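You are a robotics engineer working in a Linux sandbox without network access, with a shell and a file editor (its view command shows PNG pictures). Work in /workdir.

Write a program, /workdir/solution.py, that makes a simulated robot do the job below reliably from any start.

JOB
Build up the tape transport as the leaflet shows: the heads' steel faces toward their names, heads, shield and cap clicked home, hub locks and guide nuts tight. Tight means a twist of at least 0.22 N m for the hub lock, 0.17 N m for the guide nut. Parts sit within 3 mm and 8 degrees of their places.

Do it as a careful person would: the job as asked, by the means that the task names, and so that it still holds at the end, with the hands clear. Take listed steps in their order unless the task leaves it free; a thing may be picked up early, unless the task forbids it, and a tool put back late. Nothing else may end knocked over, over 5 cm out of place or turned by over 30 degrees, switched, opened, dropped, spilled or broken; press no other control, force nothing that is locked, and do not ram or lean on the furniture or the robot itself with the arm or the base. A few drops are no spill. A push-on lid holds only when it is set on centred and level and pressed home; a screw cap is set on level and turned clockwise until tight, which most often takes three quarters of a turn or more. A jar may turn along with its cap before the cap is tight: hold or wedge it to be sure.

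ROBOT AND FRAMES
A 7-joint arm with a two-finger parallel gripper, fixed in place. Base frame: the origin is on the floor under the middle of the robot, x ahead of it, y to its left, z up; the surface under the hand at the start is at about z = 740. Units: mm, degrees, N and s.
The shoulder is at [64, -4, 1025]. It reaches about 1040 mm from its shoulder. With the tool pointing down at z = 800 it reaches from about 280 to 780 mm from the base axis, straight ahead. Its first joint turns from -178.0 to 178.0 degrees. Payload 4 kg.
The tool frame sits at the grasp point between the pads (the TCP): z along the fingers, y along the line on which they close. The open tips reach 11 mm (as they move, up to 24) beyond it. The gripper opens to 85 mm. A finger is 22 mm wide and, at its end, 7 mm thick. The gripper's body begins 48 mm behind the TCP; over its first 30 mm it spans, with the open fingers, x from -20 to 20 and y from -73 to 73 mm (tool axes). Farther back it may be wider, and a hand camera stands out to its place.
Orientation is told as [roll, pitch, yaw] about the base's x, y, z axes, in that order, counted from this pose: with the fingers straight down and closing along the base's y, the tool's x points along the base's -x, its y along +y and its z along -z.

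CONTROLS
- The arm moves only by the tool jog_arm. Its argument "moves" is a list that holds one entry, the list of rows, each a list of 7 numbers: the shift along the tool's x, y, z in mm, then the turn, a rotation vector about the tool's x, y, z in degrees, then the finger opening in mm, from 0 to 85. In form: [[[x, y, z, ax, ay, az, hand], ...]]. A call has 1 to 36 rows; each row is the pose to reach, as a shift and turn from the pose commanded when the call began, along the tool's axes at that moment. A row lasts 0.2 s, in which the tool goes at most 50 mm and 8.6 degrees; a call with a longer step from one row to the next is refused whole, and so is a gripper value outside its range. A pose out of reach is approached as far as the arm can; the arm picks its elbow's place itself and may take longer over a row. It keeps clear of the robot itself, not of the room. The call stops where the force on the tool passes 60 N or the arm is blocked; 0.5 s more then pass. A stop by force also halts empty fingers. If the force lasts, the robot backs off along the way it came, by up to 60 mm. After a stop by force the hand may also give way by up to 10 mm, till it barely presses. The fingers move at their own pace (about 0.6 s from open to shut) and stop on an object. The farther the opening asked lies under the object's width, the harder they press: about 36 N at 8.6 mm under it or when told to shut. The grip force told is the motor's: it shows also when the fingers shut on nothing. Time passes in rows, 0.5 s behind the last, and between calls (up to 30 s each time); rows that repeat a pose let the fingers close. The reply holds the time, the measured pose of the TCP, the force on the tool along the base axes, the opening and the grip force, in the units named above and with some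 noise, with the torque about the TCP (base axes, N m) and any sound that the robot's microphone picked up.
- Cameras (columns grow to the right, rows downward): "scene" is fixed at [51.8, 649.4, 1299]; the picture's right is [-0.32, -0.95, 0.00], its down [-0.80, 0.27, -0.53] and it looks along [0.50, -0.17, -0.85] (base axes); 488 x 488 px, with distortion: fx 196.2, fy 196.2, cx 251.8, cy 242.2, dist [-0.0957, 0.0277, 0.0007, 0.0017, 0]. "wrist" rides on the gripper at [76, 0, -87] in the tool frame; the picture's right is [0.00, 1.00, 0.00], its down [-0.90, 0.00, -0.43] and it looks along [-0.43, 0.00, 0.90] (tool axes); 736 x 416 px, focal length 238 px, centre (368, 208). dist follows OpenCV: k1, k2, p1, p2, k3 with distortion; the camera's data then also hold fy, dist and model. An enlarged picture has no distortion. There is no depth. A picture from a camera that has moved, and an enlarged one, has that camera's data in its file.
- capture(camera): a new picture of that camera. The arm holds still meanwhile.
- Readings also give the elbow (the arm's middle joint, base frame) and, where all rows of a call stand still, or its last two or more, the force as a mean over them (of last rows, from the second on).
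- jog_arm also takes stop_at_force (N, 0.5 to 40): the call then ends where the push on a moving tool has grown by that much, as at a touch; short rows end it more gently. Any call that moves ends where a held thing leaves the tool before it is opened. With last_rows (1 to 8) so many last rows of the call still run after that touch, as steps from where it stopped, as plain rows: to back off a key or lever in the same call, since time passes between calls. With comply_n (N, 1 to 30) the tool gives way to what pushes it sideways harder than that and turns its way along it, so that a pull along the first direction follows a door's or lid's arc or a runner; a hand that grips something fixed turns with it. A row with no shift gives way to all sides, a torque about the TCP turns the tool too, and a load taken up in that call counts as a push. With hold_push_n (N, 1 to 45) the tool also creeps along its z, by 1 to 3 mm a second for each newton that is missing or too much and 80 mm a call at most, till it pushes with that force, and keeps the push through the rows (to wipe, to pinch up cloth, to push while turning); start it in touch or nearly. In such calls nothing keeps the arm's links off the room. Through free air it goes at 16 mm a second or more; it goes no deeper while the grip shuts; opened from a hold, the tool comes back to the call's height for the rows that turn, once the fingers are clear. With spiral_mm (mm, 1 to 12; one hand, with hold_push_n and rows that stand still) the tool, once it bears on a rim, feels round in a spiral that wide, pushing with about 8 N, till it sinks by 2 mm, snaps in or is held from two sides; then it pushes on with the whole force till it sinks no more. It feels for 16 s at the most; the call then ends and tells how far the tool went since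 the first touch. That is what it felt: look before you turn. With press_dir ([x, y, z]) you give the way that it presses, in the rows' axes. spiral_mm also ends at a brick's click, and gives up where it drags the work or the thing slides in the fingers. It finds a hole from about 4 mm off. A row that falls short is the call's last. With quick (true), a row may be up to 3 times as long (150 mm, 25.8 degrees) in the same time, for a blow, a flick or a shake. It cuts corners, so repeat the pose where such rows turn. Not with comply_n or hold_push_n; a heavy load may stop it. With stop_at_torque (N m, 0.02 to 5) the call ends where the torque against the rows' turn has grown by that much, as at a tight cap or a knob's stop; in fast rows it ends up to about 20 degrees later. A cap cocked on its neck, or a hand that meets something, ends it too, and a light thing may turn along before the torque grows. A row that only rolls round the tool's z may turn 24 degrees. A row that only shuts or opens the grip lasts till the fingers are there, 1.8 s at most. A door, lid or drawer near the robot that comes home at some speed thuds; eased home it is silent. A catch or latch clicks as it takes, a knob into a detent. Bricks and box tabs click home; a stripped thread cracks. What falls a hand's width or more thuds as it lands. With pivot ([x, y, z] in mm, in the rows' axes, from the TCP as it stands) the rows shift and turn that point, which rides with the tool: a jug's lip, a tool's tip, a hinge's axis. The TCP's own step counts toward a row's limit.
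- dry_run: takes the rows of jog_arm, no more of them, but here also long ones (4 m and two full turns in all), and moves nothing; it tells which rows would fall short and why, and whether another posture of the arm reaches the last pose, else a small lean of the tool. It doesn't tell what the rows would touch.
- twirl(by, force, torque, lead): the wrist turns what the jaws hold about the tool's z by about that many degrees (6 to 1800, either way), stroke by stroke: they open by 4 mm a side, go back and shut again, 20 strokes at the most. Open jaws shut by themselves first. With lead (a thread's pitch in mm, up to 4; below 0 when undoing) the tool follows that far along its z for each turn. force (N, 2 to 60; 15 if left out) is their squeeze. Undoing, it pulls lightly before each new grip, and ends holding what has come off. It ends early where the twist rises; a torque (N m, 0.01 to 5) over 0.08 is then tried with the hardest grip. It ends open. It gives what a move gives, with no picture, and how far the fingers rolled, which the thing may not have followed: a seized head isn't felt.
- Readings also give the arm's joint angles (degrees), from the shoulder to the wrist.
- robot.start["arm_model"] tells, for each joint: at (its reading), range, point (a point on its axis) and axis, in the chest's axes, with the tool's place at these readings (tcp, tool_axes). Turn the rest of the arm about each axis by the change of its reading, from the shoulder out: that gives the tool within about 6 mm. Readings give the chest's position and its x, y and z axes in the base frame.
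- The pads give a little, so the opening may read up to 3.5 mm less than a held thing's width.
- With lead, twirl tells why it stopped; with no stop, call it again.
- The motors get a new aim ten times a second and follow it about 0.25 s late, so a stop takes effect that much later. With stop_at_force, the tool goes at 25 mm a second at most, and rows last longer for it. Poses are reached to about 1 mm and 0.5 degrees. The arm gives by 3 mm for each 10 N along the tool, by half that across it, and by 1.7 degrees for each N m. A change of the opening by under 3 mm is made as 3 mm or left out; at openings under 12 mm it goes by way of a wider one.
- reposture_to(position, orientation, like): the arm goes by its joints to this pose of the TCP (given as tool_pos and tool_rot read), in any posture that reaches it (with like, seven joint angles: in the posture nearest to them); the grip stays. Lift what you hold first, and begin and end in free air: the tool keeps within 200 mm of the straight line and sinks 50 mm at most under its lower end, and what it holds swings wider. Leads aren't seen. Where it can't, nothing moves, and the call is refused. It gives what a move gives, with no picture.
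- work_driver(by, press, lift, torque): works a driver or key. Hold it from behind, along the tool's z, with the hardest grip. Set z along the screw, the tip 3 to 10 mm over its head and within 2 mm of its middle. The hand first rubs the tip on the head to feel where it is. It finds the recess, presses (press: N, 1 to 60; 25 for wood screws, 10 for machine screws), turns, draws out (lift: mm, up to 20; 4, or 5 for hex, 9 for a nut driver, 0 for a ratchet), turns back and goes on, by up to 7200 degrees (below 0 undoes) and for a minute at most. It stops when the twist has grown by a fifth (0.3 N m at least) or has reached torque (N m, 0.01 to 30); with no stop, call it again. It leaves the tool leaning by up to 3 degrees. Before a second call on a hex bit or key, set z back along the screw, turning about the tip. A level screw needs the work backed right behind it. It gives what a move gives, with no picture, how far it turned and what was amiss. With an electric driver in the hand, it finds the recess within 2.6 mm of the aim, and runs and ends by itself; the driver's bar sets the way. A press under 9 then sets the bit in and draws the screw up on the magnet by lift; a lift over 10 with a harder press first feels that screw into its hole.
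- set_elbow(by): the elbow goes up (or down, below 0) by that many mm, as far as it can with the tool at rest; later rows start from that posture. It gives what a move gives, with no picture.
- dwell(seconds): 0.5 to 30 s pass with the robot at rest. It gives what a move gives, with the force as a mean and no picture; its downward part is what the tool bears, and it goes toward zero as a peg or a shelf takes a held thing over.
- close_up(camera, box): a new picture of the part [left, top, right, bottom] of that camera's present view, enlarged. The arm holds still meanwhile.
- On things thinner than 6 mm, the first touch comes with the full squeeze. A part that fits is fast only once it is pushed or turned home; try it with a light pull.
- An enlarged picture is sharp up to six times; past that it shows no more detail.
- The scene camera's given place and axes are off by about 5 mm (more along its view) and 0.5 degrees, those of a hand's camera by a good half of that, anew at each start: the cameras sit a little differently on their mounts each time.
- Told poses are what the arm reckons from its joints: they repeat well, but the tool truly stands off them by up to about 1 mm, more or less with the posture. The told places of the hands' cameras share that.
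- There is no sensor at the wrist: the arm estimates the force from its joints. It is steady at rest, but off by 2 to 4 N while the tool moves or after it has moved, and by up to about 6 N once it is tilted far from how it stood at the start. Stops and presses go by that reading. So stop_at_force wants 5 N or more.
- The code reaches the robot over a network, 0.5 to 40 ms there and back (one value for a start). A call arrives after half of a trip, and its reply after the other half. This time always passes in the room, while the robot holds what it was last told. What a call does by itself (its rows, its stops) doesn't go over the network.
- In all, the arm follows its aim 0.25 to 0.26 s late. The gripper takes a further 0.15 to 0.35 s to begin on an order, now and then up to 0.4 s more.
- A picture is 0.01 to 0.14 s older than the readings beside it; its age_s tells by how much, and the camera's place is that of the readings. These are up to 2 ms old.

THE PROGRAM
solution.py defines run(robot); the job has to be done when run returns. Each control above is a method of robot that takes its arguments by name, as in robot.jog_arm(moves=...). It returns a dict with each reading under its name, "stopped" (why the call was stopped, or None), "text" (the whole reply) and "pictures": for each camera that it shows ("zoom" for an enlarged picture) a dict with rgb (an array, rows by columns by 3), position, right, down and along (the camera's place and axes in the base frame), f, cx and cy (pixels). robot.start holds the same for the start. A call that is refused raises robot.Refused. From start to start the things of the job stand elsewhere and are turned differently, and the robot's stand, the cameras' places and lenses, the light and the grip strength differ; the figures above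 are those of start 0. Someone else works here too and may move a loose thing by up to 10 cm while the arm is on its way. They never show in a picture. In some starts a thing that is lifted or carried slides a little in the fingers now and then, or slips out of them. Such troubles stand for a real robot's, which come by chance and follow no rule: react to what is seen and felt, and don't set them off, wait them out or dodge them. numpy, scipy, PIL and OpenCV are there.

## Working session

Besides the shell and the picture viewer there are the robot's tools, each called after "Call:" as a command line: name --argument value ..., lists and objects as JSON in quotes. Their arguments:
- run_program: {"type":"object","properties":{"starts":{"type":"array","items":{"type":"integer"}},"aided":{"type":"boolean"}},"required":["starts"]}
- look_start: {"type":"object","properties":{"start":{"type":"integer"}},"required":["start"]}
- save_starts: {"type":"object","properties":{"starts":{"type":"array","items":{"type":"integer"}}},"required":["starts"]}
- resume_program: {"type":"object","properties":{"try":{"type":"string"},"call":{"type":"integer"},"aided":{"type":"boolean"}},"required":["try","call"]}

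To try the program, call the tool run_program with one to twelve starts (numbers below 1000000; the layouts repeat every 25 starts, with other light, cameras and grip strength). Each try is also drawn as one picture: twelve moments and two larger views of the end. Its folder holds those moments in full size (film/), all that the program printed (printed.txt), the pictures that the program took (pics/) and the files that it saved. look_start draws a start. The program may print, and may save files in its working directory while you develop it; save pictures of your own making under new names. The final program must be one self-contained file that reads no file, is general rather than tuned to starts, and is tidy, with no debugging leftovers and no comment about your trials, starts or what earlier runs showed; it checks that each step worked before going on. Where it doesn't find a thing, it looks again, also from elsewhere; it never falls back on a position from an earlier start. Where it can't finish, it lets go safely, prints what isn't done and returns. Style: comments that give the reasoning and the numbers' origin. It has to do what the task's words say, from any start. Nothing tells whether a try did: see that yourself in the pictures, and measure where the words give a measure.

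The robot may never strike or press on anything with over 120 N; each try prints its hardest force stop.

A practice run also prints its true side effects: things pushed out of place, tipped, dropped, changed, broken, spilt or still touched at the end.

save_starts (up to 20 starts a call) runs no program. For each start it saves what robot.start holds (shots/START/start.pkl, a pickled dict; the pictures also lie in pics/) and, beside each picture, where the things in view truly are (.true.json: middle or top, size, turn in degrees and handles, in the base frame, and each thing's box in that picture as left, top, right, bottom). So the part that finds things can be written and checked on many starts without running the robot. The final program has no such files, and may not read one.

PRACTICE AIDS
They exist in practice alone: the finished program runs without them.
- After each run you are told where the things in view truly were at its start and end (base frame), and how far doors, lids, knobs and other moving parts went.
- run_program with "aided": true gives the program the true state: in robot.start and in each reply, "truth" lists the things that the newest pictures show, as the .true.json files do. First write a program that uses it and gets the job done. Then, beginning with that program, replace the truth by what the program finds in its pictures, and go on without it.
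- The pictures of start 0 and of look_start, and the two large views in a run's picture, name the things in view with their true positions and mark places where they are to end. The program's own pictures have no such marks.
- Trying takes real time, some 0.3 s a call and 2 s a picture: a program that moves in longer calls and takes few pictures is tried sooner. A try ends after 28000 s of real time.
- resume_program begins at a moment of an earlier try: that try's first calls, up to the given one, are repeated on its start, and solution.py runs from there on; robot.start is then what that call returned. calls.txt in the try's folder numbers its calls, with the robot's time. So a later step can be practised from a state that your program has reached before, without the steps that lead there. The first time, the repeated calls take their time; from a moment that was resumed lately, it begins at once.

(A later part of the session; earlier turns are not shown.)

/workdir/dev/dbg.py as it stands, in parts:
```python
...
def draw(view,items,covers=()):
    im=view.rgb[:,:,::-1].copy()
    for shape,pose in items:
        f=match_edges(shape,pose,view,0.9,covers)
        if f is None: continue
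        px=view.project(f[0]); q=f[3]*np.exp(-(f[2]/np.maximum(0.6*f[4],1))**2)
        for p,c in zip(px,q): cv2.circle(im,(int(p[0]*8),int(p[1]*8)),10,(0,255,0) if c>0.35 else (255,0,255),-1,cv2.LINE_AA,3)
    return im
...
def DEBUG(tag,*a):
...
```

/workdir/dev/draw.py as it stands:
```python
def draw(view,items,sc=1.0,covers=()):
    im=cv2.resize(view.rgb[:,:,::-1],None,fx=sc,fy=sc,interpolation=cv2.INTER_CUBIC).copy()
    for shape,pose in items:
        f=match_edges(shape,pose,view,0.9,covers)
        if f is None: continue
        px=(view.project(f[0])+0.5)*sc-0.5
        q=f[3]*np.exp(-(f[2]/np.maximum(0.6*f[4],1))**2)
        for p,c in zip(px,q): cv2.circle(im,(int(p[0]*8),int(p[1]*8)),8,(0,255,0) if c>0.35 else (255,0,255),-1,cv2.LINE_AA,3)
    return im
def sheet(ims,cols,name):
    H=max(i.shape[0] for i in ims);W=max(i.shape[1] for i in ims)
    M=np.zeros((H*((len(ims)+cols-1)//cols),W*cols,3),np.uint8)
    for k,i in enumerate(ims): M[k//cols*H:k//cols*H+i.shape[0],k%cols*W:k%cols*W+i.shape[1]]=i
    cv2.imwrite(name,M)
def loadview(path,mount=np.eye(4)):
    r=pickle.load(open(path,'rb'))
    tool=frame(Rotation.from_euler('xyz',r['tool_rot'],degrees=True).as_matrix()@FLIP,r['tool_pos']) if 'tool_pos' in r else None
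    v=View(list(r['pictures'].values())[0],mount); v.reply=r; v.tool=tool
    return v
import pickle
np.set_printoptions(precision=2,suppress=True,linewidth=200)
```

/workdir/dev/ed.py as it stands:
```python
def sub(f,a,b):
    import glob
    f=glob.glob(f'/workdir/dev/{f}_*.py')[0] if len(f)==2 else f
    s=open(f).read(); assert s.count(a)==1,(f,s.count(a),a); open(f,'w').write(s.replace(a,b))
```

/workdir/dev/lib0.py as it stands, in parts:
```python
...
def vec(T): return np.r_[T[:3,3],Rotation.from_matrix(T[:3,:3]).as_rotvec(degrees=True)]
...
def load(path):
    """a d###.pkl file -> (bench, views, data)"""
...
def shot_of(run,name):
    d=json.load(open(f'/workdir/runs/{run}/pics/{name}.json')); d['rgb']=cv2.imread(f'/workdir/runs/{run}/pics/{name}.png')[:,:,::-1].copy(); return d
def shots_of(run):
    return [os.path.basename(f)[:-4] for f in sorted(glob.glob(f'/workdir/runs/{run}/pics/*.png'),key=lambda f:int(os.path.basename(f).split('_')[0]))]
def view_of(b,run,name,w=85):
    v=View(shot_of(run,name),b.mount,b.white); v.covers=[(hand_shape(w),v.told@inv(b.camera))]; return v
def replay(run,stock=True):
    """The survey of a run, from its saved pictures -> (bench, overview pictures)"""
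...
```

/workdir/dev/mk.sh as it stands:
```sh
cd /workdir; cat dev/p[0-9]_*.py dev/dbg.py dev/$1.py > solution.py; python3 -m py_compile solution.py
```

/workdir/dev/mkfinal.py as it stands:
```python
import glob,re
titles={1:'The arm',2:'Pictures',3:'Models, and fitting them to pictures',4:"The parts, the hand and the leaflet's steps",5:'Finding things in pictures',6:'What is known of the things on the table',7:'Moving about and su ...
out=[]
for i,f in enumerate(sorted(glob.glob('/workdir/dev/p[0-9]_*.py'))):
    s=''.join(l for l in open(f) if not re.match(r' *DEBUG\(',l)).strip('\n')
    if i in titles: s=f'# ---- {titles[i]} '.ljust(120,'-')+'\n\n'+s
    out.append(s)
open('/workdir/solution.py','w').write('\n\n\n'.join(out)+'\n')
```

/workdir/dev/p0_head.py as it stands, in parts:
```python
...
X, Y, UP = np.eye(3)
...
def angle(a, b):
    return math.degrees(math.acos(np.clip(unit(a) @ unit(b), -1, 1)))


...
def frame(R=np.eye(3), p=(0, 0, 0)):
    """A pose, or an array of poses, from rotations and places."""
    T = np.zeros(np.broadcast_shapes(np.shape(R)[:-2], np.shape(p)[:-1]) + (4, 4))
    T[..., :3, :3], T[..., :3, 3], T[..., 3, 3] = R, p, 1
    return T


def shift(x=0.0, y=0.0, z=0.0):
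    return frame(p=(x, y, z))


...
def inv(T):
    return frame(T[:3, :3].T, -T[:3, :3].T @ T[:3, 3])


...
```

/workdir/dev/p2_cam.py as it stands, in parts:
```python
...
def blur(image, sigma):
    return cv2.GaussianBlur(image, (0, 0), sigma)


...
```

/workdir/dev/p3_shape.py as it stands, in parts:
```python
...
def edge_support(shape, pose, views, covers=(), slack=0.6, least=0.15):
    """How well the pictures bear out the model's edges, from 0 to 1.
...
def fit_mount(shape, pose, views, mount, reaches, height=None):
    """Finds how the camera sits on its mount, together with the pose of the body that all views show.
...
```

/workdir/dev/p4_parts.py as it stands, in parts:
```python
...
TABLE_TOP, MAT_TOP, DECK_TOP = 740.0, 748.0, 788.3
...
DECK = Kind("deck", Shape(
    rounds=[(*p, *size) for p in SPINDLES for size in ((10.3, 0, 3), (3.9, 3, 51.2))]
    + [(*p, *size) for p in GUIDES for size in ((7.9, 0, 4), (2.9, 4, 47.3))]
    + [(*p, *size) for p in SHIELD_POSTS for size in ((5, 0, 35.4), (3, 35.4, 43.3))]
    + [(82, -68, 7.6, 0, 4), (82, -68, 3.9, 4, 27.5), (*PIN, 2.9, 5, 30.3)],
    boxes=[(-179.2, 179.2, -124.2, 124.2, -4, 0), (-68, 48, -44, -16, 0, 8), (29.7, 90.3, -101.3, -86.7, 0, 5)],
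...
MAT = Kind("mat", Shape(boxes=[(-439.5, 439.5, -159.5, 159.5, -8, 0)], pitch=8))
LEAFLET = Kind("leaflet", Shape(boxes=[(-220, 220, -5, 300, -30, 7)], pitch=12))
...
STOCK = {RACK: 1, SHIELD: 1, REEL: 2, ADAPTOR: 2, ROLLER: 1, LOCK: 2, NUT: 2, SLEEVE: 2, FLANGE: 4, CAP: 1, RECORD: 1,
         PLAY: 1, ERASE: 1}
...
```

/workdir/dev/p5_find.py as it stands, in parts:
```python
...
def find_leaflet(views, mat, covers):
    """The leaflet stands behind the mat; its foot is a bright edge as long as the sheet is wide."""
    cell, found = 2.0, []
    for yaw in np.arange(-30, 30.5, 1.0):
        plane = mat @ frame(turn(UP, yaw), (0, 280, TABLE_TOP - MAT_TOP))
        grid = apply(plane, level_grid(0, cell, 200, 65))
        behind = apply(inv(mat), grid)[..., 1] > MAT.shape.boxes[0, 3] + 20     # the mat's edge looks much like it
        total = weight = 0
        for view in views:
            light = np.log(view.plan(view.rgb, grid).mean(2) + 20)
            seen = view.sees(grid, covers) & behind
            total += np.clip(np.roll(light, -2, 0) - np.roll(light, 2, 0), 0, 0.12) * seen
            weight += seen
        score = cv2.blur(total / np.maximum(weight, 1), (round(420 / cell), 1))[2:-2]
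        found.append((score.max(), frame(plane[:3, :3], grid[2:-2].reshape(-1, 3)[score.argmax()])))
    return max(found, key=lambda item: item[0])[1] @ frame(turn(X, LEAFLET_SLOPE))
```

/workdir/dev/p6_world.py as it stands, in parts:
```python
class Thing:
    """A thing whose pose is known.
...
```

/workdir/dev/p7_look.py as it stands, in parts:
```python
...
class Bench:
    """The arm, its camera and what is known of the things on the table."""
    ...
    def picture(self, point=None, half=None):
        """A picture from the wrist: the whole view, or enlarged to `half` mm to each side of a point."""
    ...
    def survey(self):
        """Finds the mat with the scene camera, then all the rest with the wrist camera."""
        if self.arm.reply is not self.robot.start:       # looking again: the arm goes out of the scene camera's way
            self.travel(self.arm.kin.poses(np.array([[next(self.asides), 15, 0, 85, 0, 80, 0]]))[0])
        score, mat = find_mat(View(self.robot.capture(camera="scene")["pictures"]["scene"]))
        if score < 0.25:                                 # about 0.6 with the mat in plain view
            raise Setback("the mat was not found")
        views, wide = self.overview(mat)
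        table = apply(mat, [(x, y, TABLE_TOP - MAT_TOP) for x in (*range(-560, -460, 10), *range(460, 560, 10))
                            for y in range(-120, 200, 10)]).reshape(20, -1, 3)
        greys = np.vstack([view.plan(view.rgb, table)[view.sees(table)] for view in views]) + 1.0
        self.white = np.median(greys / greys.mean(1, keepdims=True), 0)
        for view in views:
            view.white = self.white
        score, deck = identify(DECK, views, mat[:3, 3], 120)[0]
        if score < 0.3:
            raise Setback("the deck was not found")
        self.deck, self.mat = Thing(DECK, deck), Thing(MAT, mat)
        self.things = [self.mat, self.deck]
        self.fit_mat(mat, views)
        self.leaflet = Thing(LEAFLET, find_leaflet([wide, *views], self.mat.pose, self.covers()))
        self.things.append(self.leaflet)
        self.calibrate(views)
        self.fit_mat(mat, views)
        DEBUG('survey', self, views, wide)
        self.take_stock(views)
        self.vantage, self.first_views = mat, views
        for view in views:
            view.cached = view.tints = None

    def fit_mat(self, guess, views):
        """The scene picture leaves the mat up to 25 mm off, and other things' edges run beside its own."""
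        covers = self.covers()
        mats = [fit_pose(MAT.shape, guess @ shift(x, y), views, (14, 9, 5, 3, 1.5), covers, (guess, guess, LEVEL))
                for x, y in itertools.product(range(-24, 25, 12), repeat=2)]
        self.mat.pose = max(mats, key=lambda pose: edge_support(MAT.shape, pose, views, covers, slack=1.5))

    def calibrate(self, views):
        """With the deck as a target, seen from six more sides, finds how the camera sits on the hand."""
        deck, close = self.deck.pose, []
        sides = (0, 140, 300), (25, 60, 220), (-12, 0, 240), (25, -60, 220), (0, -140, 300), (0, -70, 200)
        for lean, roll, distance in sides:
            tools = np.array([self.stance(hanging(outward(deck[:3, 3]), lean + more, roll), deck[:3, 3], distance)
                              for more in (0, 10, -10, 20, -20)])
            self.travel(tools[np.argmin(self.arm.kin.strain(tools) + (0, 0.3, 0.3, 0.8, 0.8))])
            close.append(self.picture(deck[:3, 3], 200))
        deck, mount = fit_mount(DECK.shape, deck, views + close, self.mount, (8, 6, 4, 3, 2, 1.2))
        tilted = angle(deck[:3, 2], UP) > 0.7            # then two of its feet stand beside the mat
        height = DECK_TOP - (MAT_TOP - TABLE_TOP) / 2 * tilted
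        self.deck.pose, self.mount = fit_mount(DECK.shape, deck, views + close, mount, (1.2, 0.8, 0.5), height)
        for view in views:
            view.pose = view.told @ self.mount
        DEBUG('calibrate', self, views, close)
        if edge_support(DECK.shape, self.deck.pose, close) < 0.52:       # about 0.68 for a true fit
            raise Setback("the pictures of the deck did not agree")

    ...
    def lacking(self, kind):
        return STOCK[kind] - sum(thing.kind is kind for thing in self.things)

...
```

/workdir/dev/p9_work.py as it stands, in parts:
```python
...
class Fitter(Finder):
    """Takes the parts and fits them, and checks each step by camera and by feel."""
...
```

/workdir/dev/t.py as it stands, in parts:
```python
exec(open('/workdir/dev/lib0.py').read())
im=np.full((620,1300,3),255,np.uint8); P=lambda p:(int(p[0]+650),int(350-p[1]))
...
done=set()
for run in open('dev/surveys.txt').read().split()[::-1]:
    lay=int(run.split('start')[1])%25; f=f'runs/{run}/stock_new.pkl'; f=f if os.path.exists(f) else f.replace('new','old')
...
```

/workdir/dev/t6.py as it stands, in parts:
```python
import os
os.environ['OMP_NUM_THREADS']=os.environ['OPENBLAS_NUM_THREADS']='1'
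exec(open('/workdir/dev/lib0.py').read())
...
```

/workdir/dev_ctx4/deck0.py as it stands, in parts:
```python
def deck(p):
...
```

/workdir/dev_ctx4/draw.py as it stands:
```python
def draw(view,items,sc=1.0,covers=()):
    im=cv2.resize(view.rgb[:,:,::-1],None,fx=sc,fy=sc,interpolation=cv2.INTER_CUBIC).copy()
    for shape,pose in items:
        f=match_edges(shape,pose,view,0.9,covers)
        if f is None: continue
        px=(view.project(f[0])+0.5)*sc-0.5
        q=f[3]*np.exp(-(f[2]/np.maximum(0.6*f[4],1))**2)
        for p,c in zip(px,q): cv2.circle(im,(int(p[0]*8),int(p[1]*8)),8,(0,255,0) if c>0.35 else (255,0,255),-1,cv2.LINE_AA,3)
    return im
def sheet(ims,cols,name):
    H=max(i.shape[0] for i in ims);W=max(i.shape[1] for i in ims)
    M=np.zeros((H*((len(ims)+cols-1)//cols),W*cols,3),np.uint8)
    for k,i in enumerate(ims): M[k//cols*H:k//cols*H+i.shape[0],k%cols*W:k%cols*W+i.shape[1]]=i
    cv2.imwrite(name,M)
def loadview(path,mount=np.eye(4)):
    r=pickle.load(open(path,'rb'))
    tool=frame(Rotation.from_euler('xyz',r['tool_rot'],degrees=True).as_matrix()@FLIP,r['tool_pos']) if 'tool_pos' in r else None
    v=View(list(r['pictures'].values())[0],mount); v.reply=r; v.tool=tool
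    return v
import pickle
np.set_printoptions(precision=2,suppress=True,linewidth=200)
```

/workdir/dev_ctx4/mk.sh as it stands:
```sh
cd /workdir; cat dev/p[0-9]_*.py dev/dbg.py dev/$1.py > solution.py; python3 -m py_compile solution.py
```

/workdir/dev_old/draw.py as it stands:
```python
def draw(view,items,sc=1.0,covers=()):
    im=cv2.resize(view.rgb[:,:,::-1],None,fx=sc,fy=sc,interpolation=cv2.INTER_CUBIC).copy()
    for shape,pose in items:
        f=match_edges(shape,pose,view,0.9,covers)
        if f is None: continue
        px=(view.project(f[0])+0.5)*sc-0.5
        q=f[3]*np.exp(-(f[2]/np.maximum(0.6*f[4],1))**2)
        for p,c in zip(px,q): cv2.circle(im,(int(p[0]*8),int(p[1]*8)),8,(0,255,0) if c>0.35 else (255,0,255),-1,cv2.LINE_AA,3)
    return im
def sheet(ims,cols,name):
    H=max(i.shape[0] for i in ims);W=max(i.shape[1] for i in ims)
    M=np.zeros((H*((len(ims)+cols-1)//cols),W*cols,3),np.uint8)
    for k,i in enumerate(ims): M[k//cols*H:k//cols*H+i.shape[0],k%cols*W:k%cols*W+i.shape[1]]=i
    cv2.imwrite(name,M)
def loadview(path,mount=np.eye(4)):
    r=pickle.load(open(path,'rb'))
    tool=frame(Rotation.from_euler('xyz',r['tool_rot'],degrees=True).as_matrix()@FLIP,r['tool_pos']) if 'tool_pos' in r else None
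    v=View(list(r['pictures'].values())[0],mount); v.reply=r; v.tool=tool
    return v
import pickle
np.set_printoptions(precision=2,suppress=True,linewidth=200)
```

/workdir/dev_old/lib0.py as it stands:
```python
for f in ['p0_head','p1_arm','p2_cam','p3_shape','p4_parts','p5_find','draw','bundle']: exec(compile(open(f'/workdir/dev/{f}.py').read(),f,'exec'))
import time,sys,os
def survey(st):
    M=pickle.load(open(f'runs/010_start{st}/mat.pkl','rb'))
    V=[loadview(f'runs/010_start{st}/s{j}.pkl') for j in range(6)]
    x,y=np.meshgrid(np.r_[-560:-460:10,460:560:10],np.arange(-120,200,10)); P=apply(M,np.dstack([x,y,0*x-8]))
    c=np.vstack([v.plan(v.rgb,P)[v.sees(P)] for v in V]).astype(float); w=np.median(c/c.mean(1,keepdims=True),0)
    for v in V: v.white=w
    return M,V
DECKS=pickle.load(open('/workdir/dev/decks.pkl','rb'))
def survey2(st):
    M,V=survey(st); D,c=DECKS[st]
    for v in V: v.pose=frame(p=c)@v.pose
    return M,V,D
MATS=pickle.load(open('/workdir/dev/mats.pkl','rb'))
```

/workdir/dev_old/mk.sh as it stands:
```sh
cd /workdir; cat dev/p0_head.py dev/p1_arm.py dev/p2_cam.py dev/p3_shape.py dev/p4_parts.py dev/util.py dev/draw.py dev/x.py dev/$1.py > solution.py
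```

View /workdir/view/060_start22.png

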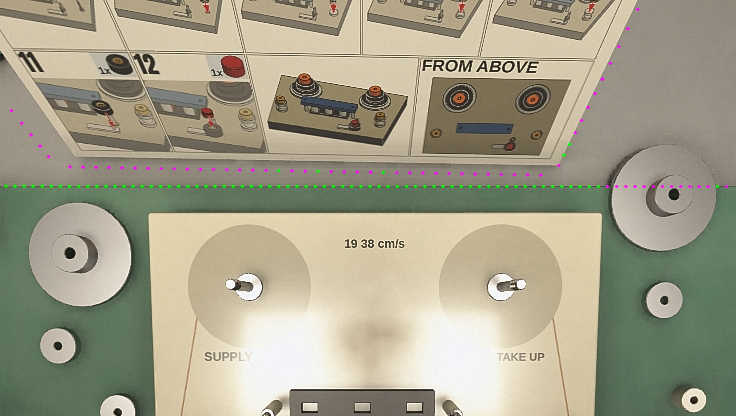

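```bash
cd /workdir; cat > dev/x.py <<'EOF'
exec(open('/workdir/dev/ed.py').read())
sub('p7','''        self.deck, self.mat = Thing(DECK, deck), Thing(MAT, mat)
        self.things = [self.mat, self.deck]
        self.fit_mat(mat, views)
        self.leaflet = Thing(LEAFLET, find_leaflet([wide, *views], self.mat.pose, self.covers()))
        self.things.append(self.leaflet)
        self.calibrate(views)
        self.fit_mat(mat, views)
''','''        self.deck = Thing(DECK, deck)
        self.lay_out(mat, views, wide)                   # roughly, for the hand to keep clear of the leaflet
        self.calibrate(views)
        for view in (wide, *views):
            view.pose = view.told @ self.mount
        self.lay_out(mat, views, wide)
''')
sub('p7','''    def fit_mat(self, guess, views):
        """The scene picture leaves the mat up to 25 mm off, and other things' edges run beside its own."""
        covers = self.covers()
''','''    def lay_out(self, guess, views, wide):
        """Finds the mat and the leaflet. The guess may be 25 mm off, and other things' edges run beside the mat's."""
        covers = [(DECK.shape, self.deck.pose)]
''')
sub('p7','''        self.mat.pose = max(mats, key=lambda pose: edge_support(MAT.shape, pose, views, covers, slack=1.5))
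''','''        self.mat = Thing(MAT, max(mats, key=lambda pose: edge_support(MAT.shape, pose, views, covers, slack=1.5)))
        self.leaflet = Thing(LEAFLET, find_leaflet([wide, *views], self.mat.pose, covers))
        self.things = [self.mat, self.deck, self.leaflet]
''')
sub('p7','''        for view in views:
            view.pose = view.told @ self.mount
        DEBUG('calibrate\'''','''        DEBUG('calibrate\'''')
sub('p5','''        score = cv2.blur(total / np.maximum(weight, 1), (round(420 / cell), 1))[2:-2]
        found.append((score.max(), frame(plane[:3, :3], grid[2:-2].reshape(-1, 3)[score.argmax()])))
''','''        middles = np.s_[2:-2, 105:-105]          # where the whole sheet lies on the grid
        score = cv2.blur(total / np.maximum(weight, 1), (round(420 / cell), 1))[middles]
        found.append((score.max(), frame(plane[:3, :3], grid[middles].reshape(-1, 3)[score.argmax()])))
''')
EOF
python3 dev/x.py; grep -n "def fit_mount" -A42 dev/p3*.py; grep -n "fit_mat" dev/p*.py; grep -n "class View" -A70 dev/p2*.py
```

```text
231:def fit_mount(shape, pose, views, mount, reaches, height=None):
232-    """Finds how the camera sits on its mount, together with the pose of the body that all views show.
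233-
234-    Each view may be off a little by itself, as the arm truly stands up to 1 mm from where it reckons.
235-    Views from above tell little of the camera's place along its axis; the body's `height` settles that.
236-    """
237-    slack = np.zeros((len(views), 6))
238-    firmness = np.tile(30 / np.repeat([0.3, 0.001], 3) ** 2, len(views))
239-    for reach in np.repeat(reaches, 2):
240-        H = np.diag(np.r_[np.tile([0.3] * 3 + [60.0] * 3, 2), firmness])
241-        g = np.r_[np.zeros(12), -firmness * slack.ravel()]
242-        if height is not None:
243-            H[2, 2] += 1500
244-            g[2] += 1500 * (height - pose[2, 3])
245-        for i, view in enumerate(views):
246-            view.pose = view.told @ twist(slack[i]) @ mount
247-            found = match_edges(shape, pose, view, reach)
248-            if found is not None:
249-                points, normal, offset, clear, scale, _ = found
250-                body, camera = (pixel_jacobian(view, points, normal, about) for about in (pose, view.pose))
251-                J = np.zeros((len(points), len(g)))
252-                J[:, np.r_[:12, 12 + 6 * i:18 + 6 * i]] = np.c_[body, -camera, -camera]
253-                weight = edge_weights(offset, clear, scale, reach)
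254-                H += J.T @ (J * weight[:, None])
255-                g += J.T @ (weight * offset)
256-        step = np.linalg.solve(H, g).reshape(-1, 6)
257-        pose, mount, slack = pose @ twist(step[0]), mount @ twist(step[1]), slack + step[2:]
258-    return pose, mount
259-
260-
15:class View:
16-    """A picture with its camera; `pose` takes camera axes (right, down, along) to the base frame."""
17-
18-    def __init__(self, picture, mount=np.eye(4), white=np.ones(3)):
19-        self.rgb = picture["rgb"]
20-        self.f, self.fy = picture["f"], picture.get("fy", picture["f"])
21-        self.centre = np.array([picture["cx"], picture["cy"]], float)
22-        self.dist = picture.get("dist")
23-        axes = Rotation.from_matrix(np.c_[picture["right"], picture["down"], picture["along"]]).as_matrix()
24-        self.told = frame(axes, picture["position"])
25-        self.pose = self.told @ mount
26-        self.white = white
27-        self.covers = []            # bodies in front of the scene, as (shape, pose)
28-        self.cached = self.tints = None
29-
30-    def gradients(self):
31-        """Colour gradients, evened out between light and shade, and the size of their grain."""
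32-        if self.cached is None:
33-            image = blur(self.rgb.astype(np.float32), 0.8)
34-            level = blur(image.mean(2), 6)[..., None]
35-            gain = 1 / (8 * np.sqrt(level + 20) * 10)
36-            gx, gy = (cv2.Sobel(image, cv2.CV_32F, *d) * gain for d in ((1, 0), (0, 1)))
37-            grain = np.median(np.linalg.norm(gx[::3, ::3], axis=2))
38-            self.cached = gx, gy, max(1.2 * grain, 0.006)
39-        return self.cached
40-
41-    def project(self, points):
42-        local = apply(inv(self.pose), points)
43-        xy = local[..., :2] / np.maximum(local[..., 2:], 1.0)
44-        if self.dist is not None:
45-            k1, k2, p1, p2, k3 = self.dist
46-            x, y = xy[..., 0], xy[..., 1]
47-            r2 = x * x + y * y
48-            gain = 1 + r2 * (k1 + r2 * (k2 + r2 * k3))
49-            xy = np.stack([x * gain + 2 * p1 * x * y + p2 * (r2 + 2 * x * x),
50-                           y * gain + 2 * p2 * x * y + p1 * (r2 + 2 * y * y)], -1)
51-        return xy * [self.f, self.fy] + self.centre - 0.5
52-
53-    def ray(self, pixels):
54-        xy = (np.asarray(pixels, float) + 0.5 - self.centre) / [self.f, self.fy]
55-        return unit(np.concatenate([xy, np.ones_like(xy[..., :1])], -1) @ self.pose[:3, :3].T)
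56-
57-    def inside(self, pixels, margin=1):
58-        h, w = self.rgb.shape[:2]
59-        return ((pixels >= margin) & (pixels <= np.array([w, h]) - 1 - margin)).all(-1)
60-
61-    def sees(self, points, covers=()):
62-        """Whether points lie in the picture with none of the covers in front of them."""
63-        eye = self.pose[:3, 3]
64-        seen = self.inside(self.project(points), 3) & ((points - eye) @ self.pose[:3, 2] > 30)
65-        for shape, pose in (*self.covers, *covers):
66-            local, origin = apply(inv(pose), points[seen]), apply(inv(pose), eye)
67-            near = np.linalg.norm(np.cross(unit(local - origin), shape.middle - origin), axis=-1) < shape.size
68-            if near.any():
69-                near[near] = shape.hides(local[near], origin)
70-                seen[seen] = ~near
71-        return seen
72-
73-    def plan(self, image, points):
74-        """An image of the picture's size, laid onto a grid of points (rows, columns, 3)."""
75-        pixels = self.project(points).astype(np.float32)
76-        row, column = points.shape[0] // 2, points.shape[1] // 2
77-        stride = np.linalg.norm(pixels[row, column] - pixels[row, column - 1])
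78-        if stride > 1.2:
79-            image = blur(image, min(0.4 * stride, 5))
80-        return cv2.remap(image, pixels, None, cv2.INTER_LINEAR, borderMode=cv2.BORDER_REPLICATE)
81-
82-    def tint(self, name):
83-        """How well each pixel suits a colour, from 0 to 1; `white` takes the cast out first."""
84-        if self.tints is None:
85-            image = blur(self.rgb.astype(np.float32), 1.0) / self.white.astype(np.float32)
```

```bash
cd /workdir; cat > dev/t4.py <<'EOF'
import os
os.environ['OMP_NUM_THREADS']=os.environ['OPENBLAS_NUM_THREADS']='1'
exec(open('/workdir/dev/lib0.py').read())
cv2.setNumThreads(1)
runs=['062_start22','062_start23','062_start24','062_start48','062_start49']+open('dev/surveys.txt').read().split()[::-1]
for run in [r for r in runs if r not in ('042_start7','053_start56','059_start104')][int(sys.argv[1])::int(sys.argv[2])]:
    t0=time.time(); b=V=None; __import__('gc').collect()
    if os.path.exists(f'runs/{run}/stock_13.pkl'): continue
    try:
        cands=[]
        def DEBUG(tag,*a):
            if tag=='cand' and a[1]: cands.append((a[0].name,a[1].pose,a[1].score))
        b,V=replay(run)
        pickle.dump(([(t.kind.name,t.pose,t.score,t.doubtful) for t in b.things[3:]],cands),open(f'runs/{run}/stock_13.pkl','wb'))
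        print(run,round(time.time()-t0),[(t.kind.name,round(float(t.score),2)) for t in b.things if t.doubtful],{k.name:b.lacking(k) for k in STOCK if b.lacking(k)},flush=True)
    except Exception as e: print(run,'ERR',repr(e),flush=True)
EOF
nohup python3 dev/t4.py 0 1 > view/t4_0.txt 2>&1 &
cat > dev/x.py <<'EOF'
import os
os.environ['OMP_NUM_THREADS']=os.environ['OPENBLAS_NUM_THREADS']='1'
exec(open('/workdir/dev/lib0.py').read())
for run in ('059_start104','053_start56','042_start7'):
    st=int(run.split('start')[1]); names=shots_of(run)[2:]; print(run,names[:32]); print(open(f'runs/{run}/printed.txt').read()[:300])
    class R:
        start=pickle.load(open(f'/workdir/shots/{st%25}/start.pkl','rb'))
        @staticmethod
        def capture(camera): return dict(pictures=dict(scene=shot_of(run,names.pop(0))))
    b=Fitter(R); b.travel=lambda *a,**k:None; b.picture=lambda *a,**k:view_of(b,run,names.pop(0)); b.take_stock=lambda *a:None
    def DEBUG(tag,*a):
        if tag=='calibrate':
            b,views,close=a; print(' deck',vec(b.deck.pose),'mount',vec(b.mount),round(edge_support(DECK.shape,b.deck.pose,close),2),[round(edge_support(DECK.shape,b.deck.pose,[v]),2) for v in close+views])
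            cv2.imwrite(f'view/{run}_{len(names)}.png',np.vstack([np.hstack([cv2.resize(draw(v,[(DECK.shape,b.deck.pose)],1),(552,312)) for v in close[i:i+3]]) for i in (0,3)]))
    for i in range(2):
        try: b.survey(); break
        except Setback as e: print(' ',e)
EOF
python3 dev/x.py; ls -t view | head
```

```text
059_start104 ['001_scene', '004_zoom', '006_zoom', '009_zoom', '010_wrist', '012_zoom', '015_zoom', '017_zoom', '022_zoom', '025_zoom', '027_zoom', '030_zoom', '035_zoom', '037_zoom', '041_scene', '044_zoom', '046_zoom', '049_zoom', '050_wrist', '052_zoom', '055_zoom', '057_zoom', '062_zoom', '064_zoom', '067_zoom', '069_zoom', '074_zoom', '076_zoom', '079_zoom', '083_zoom', '086_zoom', '093_zoom']
Setback: the pictures of the deck did not agree
Setback: the reel table slipped out
Setback: the reel table has moved
Setback: the reel table is not where it was
All parts are fitted.

 deck [493.59 334.49 788.35   0.05  -0.24 -45.02] mount [-2.74  3.1  -5.22  0.55  0.26  0.04] 0.17 [np.float64(0.05), np.float64(0.18), np.float64(0.21), np.float64(0.37), np.float64(0.11), np.float64(0.1), 0.0, np.float64(0.63), np.float64(0.56), np.float64(0.71), 0.0, 0.0]
  the pictures of the deck did not agree
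 deck [494.72 338.83 788.28  -0.04  -0.09 -45.01] mount [-2.18 -1.82 -6.81  0.38  0.   -0.05] 0.7 [np.float64(0.71), np.float64(0.73), np.float64(0.69), np.float64(0.67), np.float64(0.7), np.float64(0.67), 0.0, np.float64(0.51), np.float64(0.77), np.float64(0.72), 0.0, 0.0]
053_start56 ['001_scene', '006_zoom', '011_zoom', '013_zoom', '014_wrist', '017_zoom', '019_zoom', '022_zoom', '025_zoom', '027_zoom', '030_zoom', '032_zoom', '037_zoom', '040_zoom', '044_scene', '046_zoom', '049_zoom', '051_zoom', '052_wrist', '055_zoom', '057_zoom', '060_zoom', '065_zoom', '068_zoom', '070_zoom', '073_zoom', '078_zoom', '080_zoom', '082_zoom', '088_zoom', '091_zoom', '103_zoom']
Setback: the pictures of the deck did not agree
Setback: the reel table slipped out
Setback: the reel table is not on its seat
Setback: the reel table is not where it was
Setback: the reel table is not where it was
Setback: the reel table did not go home
Setback: the reel table did not go home
Setba
 deck [494.71 268.59 788.29   0.     0.09 -44.97] mount [-0.73 -1.68 -4.07  0.29  0.02  0.11] 0.61 [np.float64(0.33), np.float64(0.58), np.float64(0.7), np.float64(0.68), np.float64(0.71), np.float64(0.69), 0.0, 0.0, np.float64(0.72), np.float64(0.73), 0.0, 0.0]
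042_start7 ['001_scene', '004_zoom', '006_zoom', '009_zoom', '010_wrist', '012_zoom', '015_zoom', '017_zoom', '022_zoom', '025_zoom', '027_zoom', '030_zoom', '035_zoom', '037_zoom', '040_zoom', '043_zoom', '046_zoom', '053_zoom', '054_zoom', '064_zoom', '066_zoom', '069_zoom', '074_zoom', '076_zoom', '083_zoom', '084_zoom', '094_zoom', '097_zoom', '099_zoom', '102_zoom', '104_zoom', '111_zoom']
Setback: the hand was stopped on its way
Setback: the fingers met something
All parts are fitted.

 deck [425.1  411.38 788.26   0.05  -0.01 -44.97] mount [ 0.47 -0.09  5.72 -0.31  0.15 -0.13] 0.38 [np.float64(0.11), np.float64(0.3), np.float64(0.67), np.float64(0.63), np.float64(0.11), np.float64(0.5), 0.0, 0.0, np.float64(0.76), np.float64(0.71), 0.0, 0.0]
  the pictures of the deck did not agree
  the mat was not found
042_start7_164.png
t4_0.txt
053_start56_217.png
059_start104_182.png
059_start104_196.png
062_start22.png
060_start22.png
059_start112.png
a.png
heads059e.png
```

```bash
cd /workdir; cat > dev/x.py <<'EOF'
import os
os.environ['OMP_NUM_THREADS']=os.environ['OPENBLAS_NUM_THREADS']='1'
exec(open('/workdir/dev/lib0.py').read())
class Stop(Exception): pass
def cal(self,views):
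    close=[self.picture() for _ in range(6)]; deck0=self.deck.pose
    for z in (0,-5,5):
        t0=time.time(); deck,mount=deck0,shift(z=z); out=[]
        for rep in range(2):
            deck, mount = fit_mount(DECK.shape, deck, views + close, mount, (8, 6, 4, 3, 2, 1.2))
            out.append(round(float(edge_support(DECK.shape,deck,close)),2))
        height = DECK_TOP - 4*(angle(deck[:3, 2], UP) > 0.7)
        deck, mount = fit_mount(DECK.shape, deck, views + close, mount, (1.2, 0.8, 0.5), height)
        print('  ',z,out,round(edge_support(DECK.shape,deck,close),2),vec(deck),vec(mount),round(time.time()-t0))
    raise Stop
Bench.calibrate=cal
for run in ('059_start104','053_start56','042_start7','059_start112'):
    st=int(run.split('start')[1]); names=shots_of(run)[2:]; print(run)
    class R:
        start=pickle.load(open(f'/workdir/shots/{st%25}/start.pkl','rb'))
        @staticmethod
        def capture(camera): return dict(pictures=dict(scene=shot_of(run,names.pop(0))))
    b=Fitter(R); b.travel=lambda *a,**k:None; b.picture=lambda *a,**k:view_of(b,run,names.pop(0)); b.take_stock=lambda *a:None
    try: b.survey()
    except Stop: pass
EOF
python3 dev/x.py; cat view/t4_0.txt
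```

```text
059_start104
   0 [0.37, 0.58] 0.63 [494.58 338.83 788.29   0.03  -0.06 -45.  ] [-2.06 -1.58 -6.87  0.38 -0.05 -0.06] 5
   -5 [0.38, 0.6] 0.69 [494.65 338.94 788.29  -0.02  -0.02 -45.02] [-2.12 -1.77 -6.91  0.36 -0.06 -0.06] 5
   5 [0.37, 0.46] 0.5 [494.58 338.45 788.3    0.05  -0.1  -45.01] [-2.11 -1.05 -6.84  0.41 -0.01 -0.07] 5
053_start56
   0 [0.6, 0.72] 0.72 [495.04 268.9  788.29   0.02   0.15 -44.95] [-0.29 -1.82 -4.07  0.35 -0.02  0.1 ] 5
   -5 [0.62, 0.72] 0.72 [495.04 268.9  788.29   0.02   0.15 -44.95] [-0.29 -1.82 -4.07  0.35 -0.02  0.1 ] 5
   5 [0.45, 0.72] 0.72 [495.04 268.9  788.29   0.02   0.15 -44.95] [-0.29 -1.82 -4.07  0.35 -0.02  0.1 ] 5
042_start7
   0 [0.43, 0.71] 0.71 [424.32 410.25 788.29  -0.1   -0.   -44.96] [-0.13  0.96  6.34 -0.37  0.23 -0.1 ] 5
   -5 [0.44, 0.71] 0.71 [424.32 410.25 788.29  -0.1   -0.   -44.96] [-0.13  0.96  6.34 -0.37  0.23 -0.1 ] 5
   5 [0.48, 0.71] 0.71 [424.32 410.25 788.29  -0.1   -0.   -44.96] [-0.13  0.96  6.34 -0.37  0.23 -0.1 ] 5
059_start112
   0 [0.68, 0.68] 0.68 [528.15  82.08 784.3    2.11   0.15 178.18] [ 1.06  0.67  6.57 -0.08  0.05  0.12] 5
   -5 [0.68, 0.68] 0.68 [528.15  82.08 784.3    2.11   0.15 178.18] [ 1.06  0.67  6.57 -0.08  0.05  0.12] 5
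   5 [0.68, 0.68] 0.68 [528.15  82.08 784.3    2.11   0.15 178.18] [ 1.06  0.67  6.57 -0.08  0.05  0.12] 5
062_start22 43 [] {}
062_start23 74 [('record head', 0.41)] {'play head': 1}
062_start24 70 [('guide flange', 0.54), ('erase head', 0.44), ('cap', 0.51)] {'play head': 1}
062_start48 69 [('record head', 0.43)] {'play head': 1}
```

```bash
cd /workdir; cat > dev/x.py <<'EOF'
exec(open('/workdir/dev/ed.py').read())
sub('p7','''        deck, close = self.deck.pose, []
''','''        deck, mount, close = self.deck.pose, self.mount, []
''')
sub('p7','''        deck, mount = fit_mount(DECK.shape, deck, views + close, self.mount, (8, 6, 4, 3, 2, 1.2))
''','''        for _ in range(4):                               # edges caught wrongly at first come free in later rounds
            deck, mount = fit_mount(DECK.shape, deck, views + close, mount, (8, 6, 4, 3, 2, 1.2))
''')
EOF
python3 dev/x.py
cat > dev/x.py <<'EOF'
import os
os.environ['OMP_NUM_THREADS']=os.environ['OPENBLAS_NUM_THREADS']='1'
exec(open('/workdir/dev/lib0.py').read())
for run in ('059_start104','053_start56','042_start7','059_start112','060_start22'):
    st=int(run.split('start')[1]); names=shots_of(run)[2:]
    class R:
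        start=pickle.load(open(f'/workdir/shots/{st%25}/start.pkl','rb'))
        @staticmethod
        def capture(camera): return dict(pictures=dict(scene=shot_of(run,names.pop(0))))
    b=Fitter(R); b.travel=lambda *a,**k:None; b.picture=lambda *a,**k:view_of(b,run,names.pop(0)); b.take_stock=lambda *a:None
    def DEBUG(tag,*a):
        if tag=='calibrate':
            b,views,close=a; print(run,' deck',vec(b.deck.pose),'mount',vec(b.mount),round(edge_support(DECK.shape,b.deck.pose,close),2))
    b.survey(); print('   leaflet',vec(inv(b.mat.pose)@b.leaflet.pose),vec(inv(b.mat.pose)@b.deck.pose))
EOF
python3 dev/x.py; cat view/t4_0.txt; cat dev/p8*.py
```

```text
059_start104  deck [494.67 338.95 788.29   0.01  -0.05 -45.03] mount [-2.13 -1.67 -6.9   0.39 -0.06 -0.06] 0.69
   leaflet [ 22.27 254.38  -8.    61.97  -2.16  -3.6 ] [-0.17  4.9  40.28  0.03 -0.04  0.01]
053_start56  deck [495.04 268.9  788.29   0.02   0.15 -44.95] mount [-0.29 -1.82 -4.07  0.35 -0.02  0.1 ] 0.72
   leaflet [ 60. 280.  -8.  62.  -0.   0.] [ 0.26  4.93 40.28 -0.04  0.14  0.  ]
042_start7  deck [424.32 410.25 788.29  -0.1   -0.   -44.96] mount [-0.13  0.96  6.34 -0.37  0.23 -0.1 ] 0.71
   leaflet [-23.93 275.58  -8.    62.     0.54   0.9 ] [ 0.05  4.88 40.28 -0.09 -0.04 -0.04]
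059_start112  deck [528.15  82.08 784.3    2.11   0.15 178.18] mount [ 1.06  0.67  6.57 -0.08  0.06  0.12] 0.68
   leaflet [-45.61 257.2   -8.    62.     0.54   0.9 ] [ 56.67  42.78  36.29  -1.    -1.15 -91.74]
060_start22  deck [423.78 410.35 788.28  -0.06   0.05 -44.94] mount [-3.35  0.61 -1.94 -0.04 -0.19  0.14] 0.7
   leaflet [-65.7  183.13  -8.    62.    -0.54  -0.9 ] [ 0.23  5.21 40.26 -0.08  0.02  0.05]
062_start22 43 [] {}
062_start23 74 [('record head', 0.41)] {'play head': 1}
062_start24 70 [('guide flange', 0.54), ('erase head', 0.44), ('cap', 0.51)] {'play head': 1}
062_start48 69 [('record head', 0.43)] {'play head': 1}
062_start49 69 [('cap', 0.53)] {'play head': 1}
059_start120 37 [('cap', 0.54)] {}
059_start114 40 [('guide sleeve', 0.57), ('cap', 0.56)] {}
059_start113 35 [('hub lock', 0.54)] {}
059_start112 44 [('erase head', 0.48), ('guide nut', 0.57), ('guide sleeve', 0.55)] {}
# Costs in planning. A lean of 35 degrees in taking, or of 25 in putting down, counts 1.
REGRASP = 3.0         # putting a part down and taking it anew
RIGHTING = 5.0        # the least that it takes to turn a lying part upright: a lean of 45 degrees at both ends


def lean_of(tools):
    return np.degrees(np.arccos(np.clip(-tools[..., 2, 2], -1, 1)))


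class Goal:
    """Poses in which a part may be put down, with a cost each; `seats` is None for the bare mat."""

    def __init__(self, poses, costs=0.0, seats=None):
        self.poses, self.costs = np.array(poses).reshape(-1, 4, 4), costs
        self.seats = seats or [None] * len(self.poses)


class Planner(Bench):
    """Chooses how to take a part so that it can also be put where it has to go."""

    def base_of(self, seat):
        return next(thing for thing in self.things if thing.kind is seat.base)

    def seat_pose(self, seat):
        return self.base_of(seat).pose @ seat.pose

    def seat_goal(self, seats):
        """A part that may slide the last bit can be let go a little early where the fingers lack room."""
        options = [(self.seat_pose(seat) @ shift(z=early) @ alike, 0.25 * early, seat) for seat in seats
                   for alike in seat.kind.alike if alike[2, 2] > 0
                   for early in ((0,) if seat.torque or seat.depth < 12 else (0, 3, 7))]
        poses, costs, seats = zip(*options) if options else ((), (), ())
        return Goal(poses, np.array(costs), seats)

    def free_spots(self, thing):
        """The most open places on the mat, with a cost each. From straight above the hand reaches out to 780 mm."""
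        cell = 4.0
        grid = apply(self.mat.pose, level_grid(0, cell, 106, 36))
        free = np.pad(self.relief(thing).height(grid) < MAT_TOP + 1, 1)
        room = cv2.distanceTransform(free.astype(np.uint8), cv2.DIST_L2, 5)[1:-1, 1:-1] * cell - thing.shape.size
        radius = np.hypot(grid[..., 0], grid[..., 1])
        way = np.linalg.norm(grid - thing.middle, axis=2)
        cost = ((60 - room).clip(0) / 30) ** 2 + (np.abs(radius - 590) / 130) ** 4 + way / 700
        cost[(room < 3) | (radius > 760)] = np.inf
        if self.taken is not None:
            cost[np.linalg.norm(grid - self.taken, axis=2) < 60] = np.inf
        spots = []
        while len(spots) < 8 and np.isfinite(cost.min()):
            spots.append((grid.reshape(-1, 3)[cost.argmin()], cost.min()))
            cost[np.linalg.norm(grid - spots[-1][0], axis=2) < 45] = np.inf
        return spots

    def mat_goal(self, thing, turns):
        poses, costs = [], []
        for (spot, cost), R in itertools.product(self.free_spots(thing), turns):
            poses.append(frame(R, spot - R @ thing.shape.middle * (1, 1, 0) - (thing.shape.points @ R[2]).min() * UP))
            costs.append(cost)
        return Goal(poses, np.array(costs))

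    def upright_goal(self, thing):
        """A head stands only in a free slot of the rack, any other part on the mat."""
        if thing.kind not in HEADS:
            return self.mat_goal(thing, spins(UP, np.arange(0, 360, 15)))
        slots = [slot for xy in SLOTS for slot in rack_seats(thing.kind, xy) if not self.lacking(RACK)]
        relief, footprint = self.relief(thing), thing.shape.points * (1.3, 1.3, 0)
        return self.seat_goal([slot for slot in slots if relief.clears(self.seat_pose(slot)[None], footprint, -2)[0]])

    def lying_goal(self, thing, seat):
        """On its side on the mat; each pose also bears the cost of righting the part from there."""
        sides = [turn(X, 90) @ turn(UP, spin) for spin in range(0, 360, 90)]
        goal = self.mat_goal(thing, spun(sides, 20))
        relief, onward = self.relief(thing), np.full(len(goal.poses), 30.0)
        after = [(0.0, self.seat_goal([seat])), (REGRASP, self.upright_goal(thing))]
        for (thickness, grasps, costs), (detour, then) in itertools.product(grasp_families(thing.kind), after):
            if np.isfinite(self.placing(then, grasps[0])).any():
                taking, hand = self.effort(goal.poses @ grasps[0], 35), hand_points(round(thickness + 15))
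                for grasp, cost in zip(grasps[::2], costs[::2]):
                    hopeful = (taking + detour + cost < onward).any()
                    put = self.landing(relief, then, grasp, thickness, 20) if hopeful else None
                    if put is not None:
                        total = taking + detour + cost + put[0]
                        better = np.flatnonzero(total < onward)
                        better = better[relief.clears(goal.poses[better] @ grasp, hand, 2)]
                        onward[better] = total[better]
        goal.costs = goal.costs + np.where(onward < 30, onward - RIGHTING, np.inf)
        return goal

    def goals(self, thing, seat):
        """The seat, and places where the part can be taken anew, each with the least cost of that detour."""
        yield 0.0, lambda: self.seat_goal([seat])
        yield REGRASP, lambda: self.upright_goal(thing)
        if thing.shape.size < 30:
            yield REGRASP + RIGHTING, lambda: self.lying_goal(thing, seat)
        if thing.like_poses()[:, 2, 2].max() < -0.9:       # upside down: first to where the hand has room to lean
            turns = spins(UP, range(0, 360, 30)) @ thing.pose[:3, :3]
            yield 2 * REGRASP + 3 * RIGHTING, lambda: self.mat_goal(thing, turns)

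    def effort(self, tools, easy_lean):
        """A cost for tool poses at the work: it grows with their lean and as the closing line leaves the level."""
        lean, skew = lean_of(tools), np.degrees(np.arcsin(np.abs(tools[:, 2, 1]).clip(0, 1)))
        cost = np.where((lean > 68) | (skew > 42), np.inf, (lean / easy_lean) ** 2 + (skew / 15) ** 2)
        for T in self.snags:
            near = np.linalg.norm(tools[:, :3, 3] - T[:3, 3], axis=1) < 25
            cost += 6 * near * (np.abs(tools[:, :3, 1] @ T[:3, 1]) > 0.9)
        able = np.isfinite(cost)
        if able.any():
            cost[able] += self.arm.kin.strain(tools[able])
        return cost

    def cheapest(self, relief, tools, costs, widths, limit=np.inf):
        """The number of the cheapest pose that leaves the hand room at these openings, or None."""
        order = np.argsort(costs)[:np.sum(costs < limit)]
        for batch in np.split(order, [3, 12, 40]):
            for width in widths:
                batch = batch[relief.clears(tools[batch], hand_points(round(width)), 1.2)]
            if len(batch):
                return batch[0]
        return None

    def placing(self, goal, grasp):
        """The costs of a goal's poses for a part held with this grasp."""
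        return goal.costs + self.effort(goal.poses @ grasp, 25)

    def landing(self, relief, goal, grasp, thickness, limit):
        """The best of a goal's poses for a part held with this grasp, as (cost, pose, seat), or None."""
        costs = self.placing(goal, grasp)
        j = self.cheapest(relief, goal.poses @ grasp, costs, (thickness + 7, thickness), limit)
        return None if j is None else (costs[j], goal.poses[j], goal.seats[j])

    def plan(self, thing, seat):
        """The best way to move a part on: (its pose, grasp, thickness, opening) and (new pose, seat), or None."""
        relief, starts = self.relief(thing), thing.like_poses()
        families = [(family, self.effort(starts @ family[1][0], 35)) for family in grasp_families(thing.kind)]
        best, found = 45.0, None
        for detour, make_goal in self.goals(thing, seat):
            if detour >= best:
                break
            goal = make_goal()
            ranked = [(taking.min(), self.placing(goal, family[1][0]).min(initial=np.inf), family, taking)
                      for family, taking in families if taking.min() < best]
            ranked.sort(key=lambda item: item[0] + item[1])
            for least_take, least_put, (thickness, grasps, costs), taking in ranked:
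                for (grasp, cost), (play, tight) in itertools.product(zip(grasps, costs), ((15, 0.0), (7, 1.5))):
                    left = best - detour - cost - tight
                    if least_take + least_put < left:
                        widths = thickness + play, thickness
                        i = self.cheapest(relief, starts @ grasp, taking, widths, left - least_put)
                        put = None if i is None else self.landing(relief, goal, grasp, thickness, left - taking[i])
                        if put is not None:
                            best = best - left + taking[i] + put[0]
                            found = (starts[i], grasp, thickness, thickness + play), put[1:]
        DEBUG('plan', thing, best, found)
        return found

    def way_out(self, thing):
        """The least sideways shift after which a part can be lifted without catching under a fitted one."""
        points = apply(thing.pose, thing.shape.points[::3])
        column = np.vstack([points + rise * UP for rise in range(4, 45, 4)])
        fitted = [other for other in self.things if other.seat and other is not thing]
        steps = [run * heading(way) for run in (0, 4, 8, 12, 16) for way in range(0, 360, 30 if run else 360)]
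        return next((step for step in steps if all(
            other.shape.distance(apply(inv(other.pose), column + step)).min() > 1 for other in fitted)), steps[0])

    def plan_nudge(self, thing, run):
        """Where the shut fingertips start and end to move a part `run` mm toward open, level ground.

        They push from behind it where there is room, and else drag it by its top.
        """
        relief, points = self.relief(thing, margin=1), apply(thing.pose, thing.shape.points)
        low, top = points[:, 2].min(), points[:, 2].max()
        leans = [np.eye(3)] + [turn(heading(axis), 22) for axis in range(0, 360, 60)]
        turns = np.array([lean @ hanging(X, 0, roll) for lean in leans for roll in range(0, 360, 30)])
        options = []
        for way in map(heading, range(0, 360, 15)):
            goal = thing.middle + run * way
            rough = np.abs(relief.height(level_grid(goal, 3, 15)) - low).clip(0, 30).mean() / 2
            blocked = np.mean([relief.height(points + share * run * way) > points[:, 2] + 3 for share in (0.2, 0.5, 1)])
            brink = max(TABLE_FRONT + 70 - apply(inv(self.mat.pose), goal)[1], 0) / 5
            lengthwise = np.ptp(points @ way) / 4          # pushed across, a part that stands on edge also tips over
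            for back, dragging in ((14 - ((points - thing.middle) @ way).min(), 0), (0, 4)):
                tips = np.r_[(thing.middle - back * way)[:2], max(top - 8, low + 3)]
                starts = frame(turns, tips - reach_of(0) * turns[:, :, 2])
                stroke = (run + min(back, 8)) * way
                costs = rough + 40 * blocked + brink + lengthwise + dragging + self.effort(starts, 25)
                for share in (0, 0.3, 0.6, 1):
                    costs[~relief.clears(frame(p=share * stroke) @ starts, hand_points(0), 1.2)] = np.inf
                options.append((costs.min(), starts[costs.argmin()], stroke))
        cost, start, stroke = min(options, key=lambda option: option[0])
        DEBUG('nudge', thing, cost, start, stroke, self)
        if np.isinf(cost):
            raise Setback(f"the {thing.kind.name} is out of the fingers' reach", thing.middle, weight=4)
        return start, stroke
```

```bash
cd /workdir; python3 dev/mkfinal.py; python3 -m py_compile solution.py; awk 'length>120{print FILENAME": "FNR": "length}' solution.py; cp solution.py dev/bak/solution_ctx13a.py; cat dev/e9.py; sh dev/mk.sh e9; cat view/t4_0.txt
```

```text
real_run=run
def run(robot):
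    pickle.dump(robot.start,open('start.pkl','wb')); real_run(Counted(robot))
062_start22 43 [] {}
062_start23 74 [('record head', 0.41)] {'play head': 1}
062_start24 70 [('guide flange', 0.54), ('erase head', 0.44), ('cap', 0.51)] {'play head': 1}
062_start48 69 [('record head', 0.43)] {'play head': 1}
062_start49 69 [('cap', 0.53)] {'play head': 1}
059_start120 37 [('cap', 0.54)] {}
059_start114 40 [('guide sleeve', 0.57), ('cap', 0.56)] {}
059_start113 35 [('hub lock', 0.54)] {}
059_start112 44 [('erase head', 0.48), ('guide nut', 0.57), ('guide sleeve', 0.55)] {}
059_start111 47 [('play head', 0.44)] {}
```

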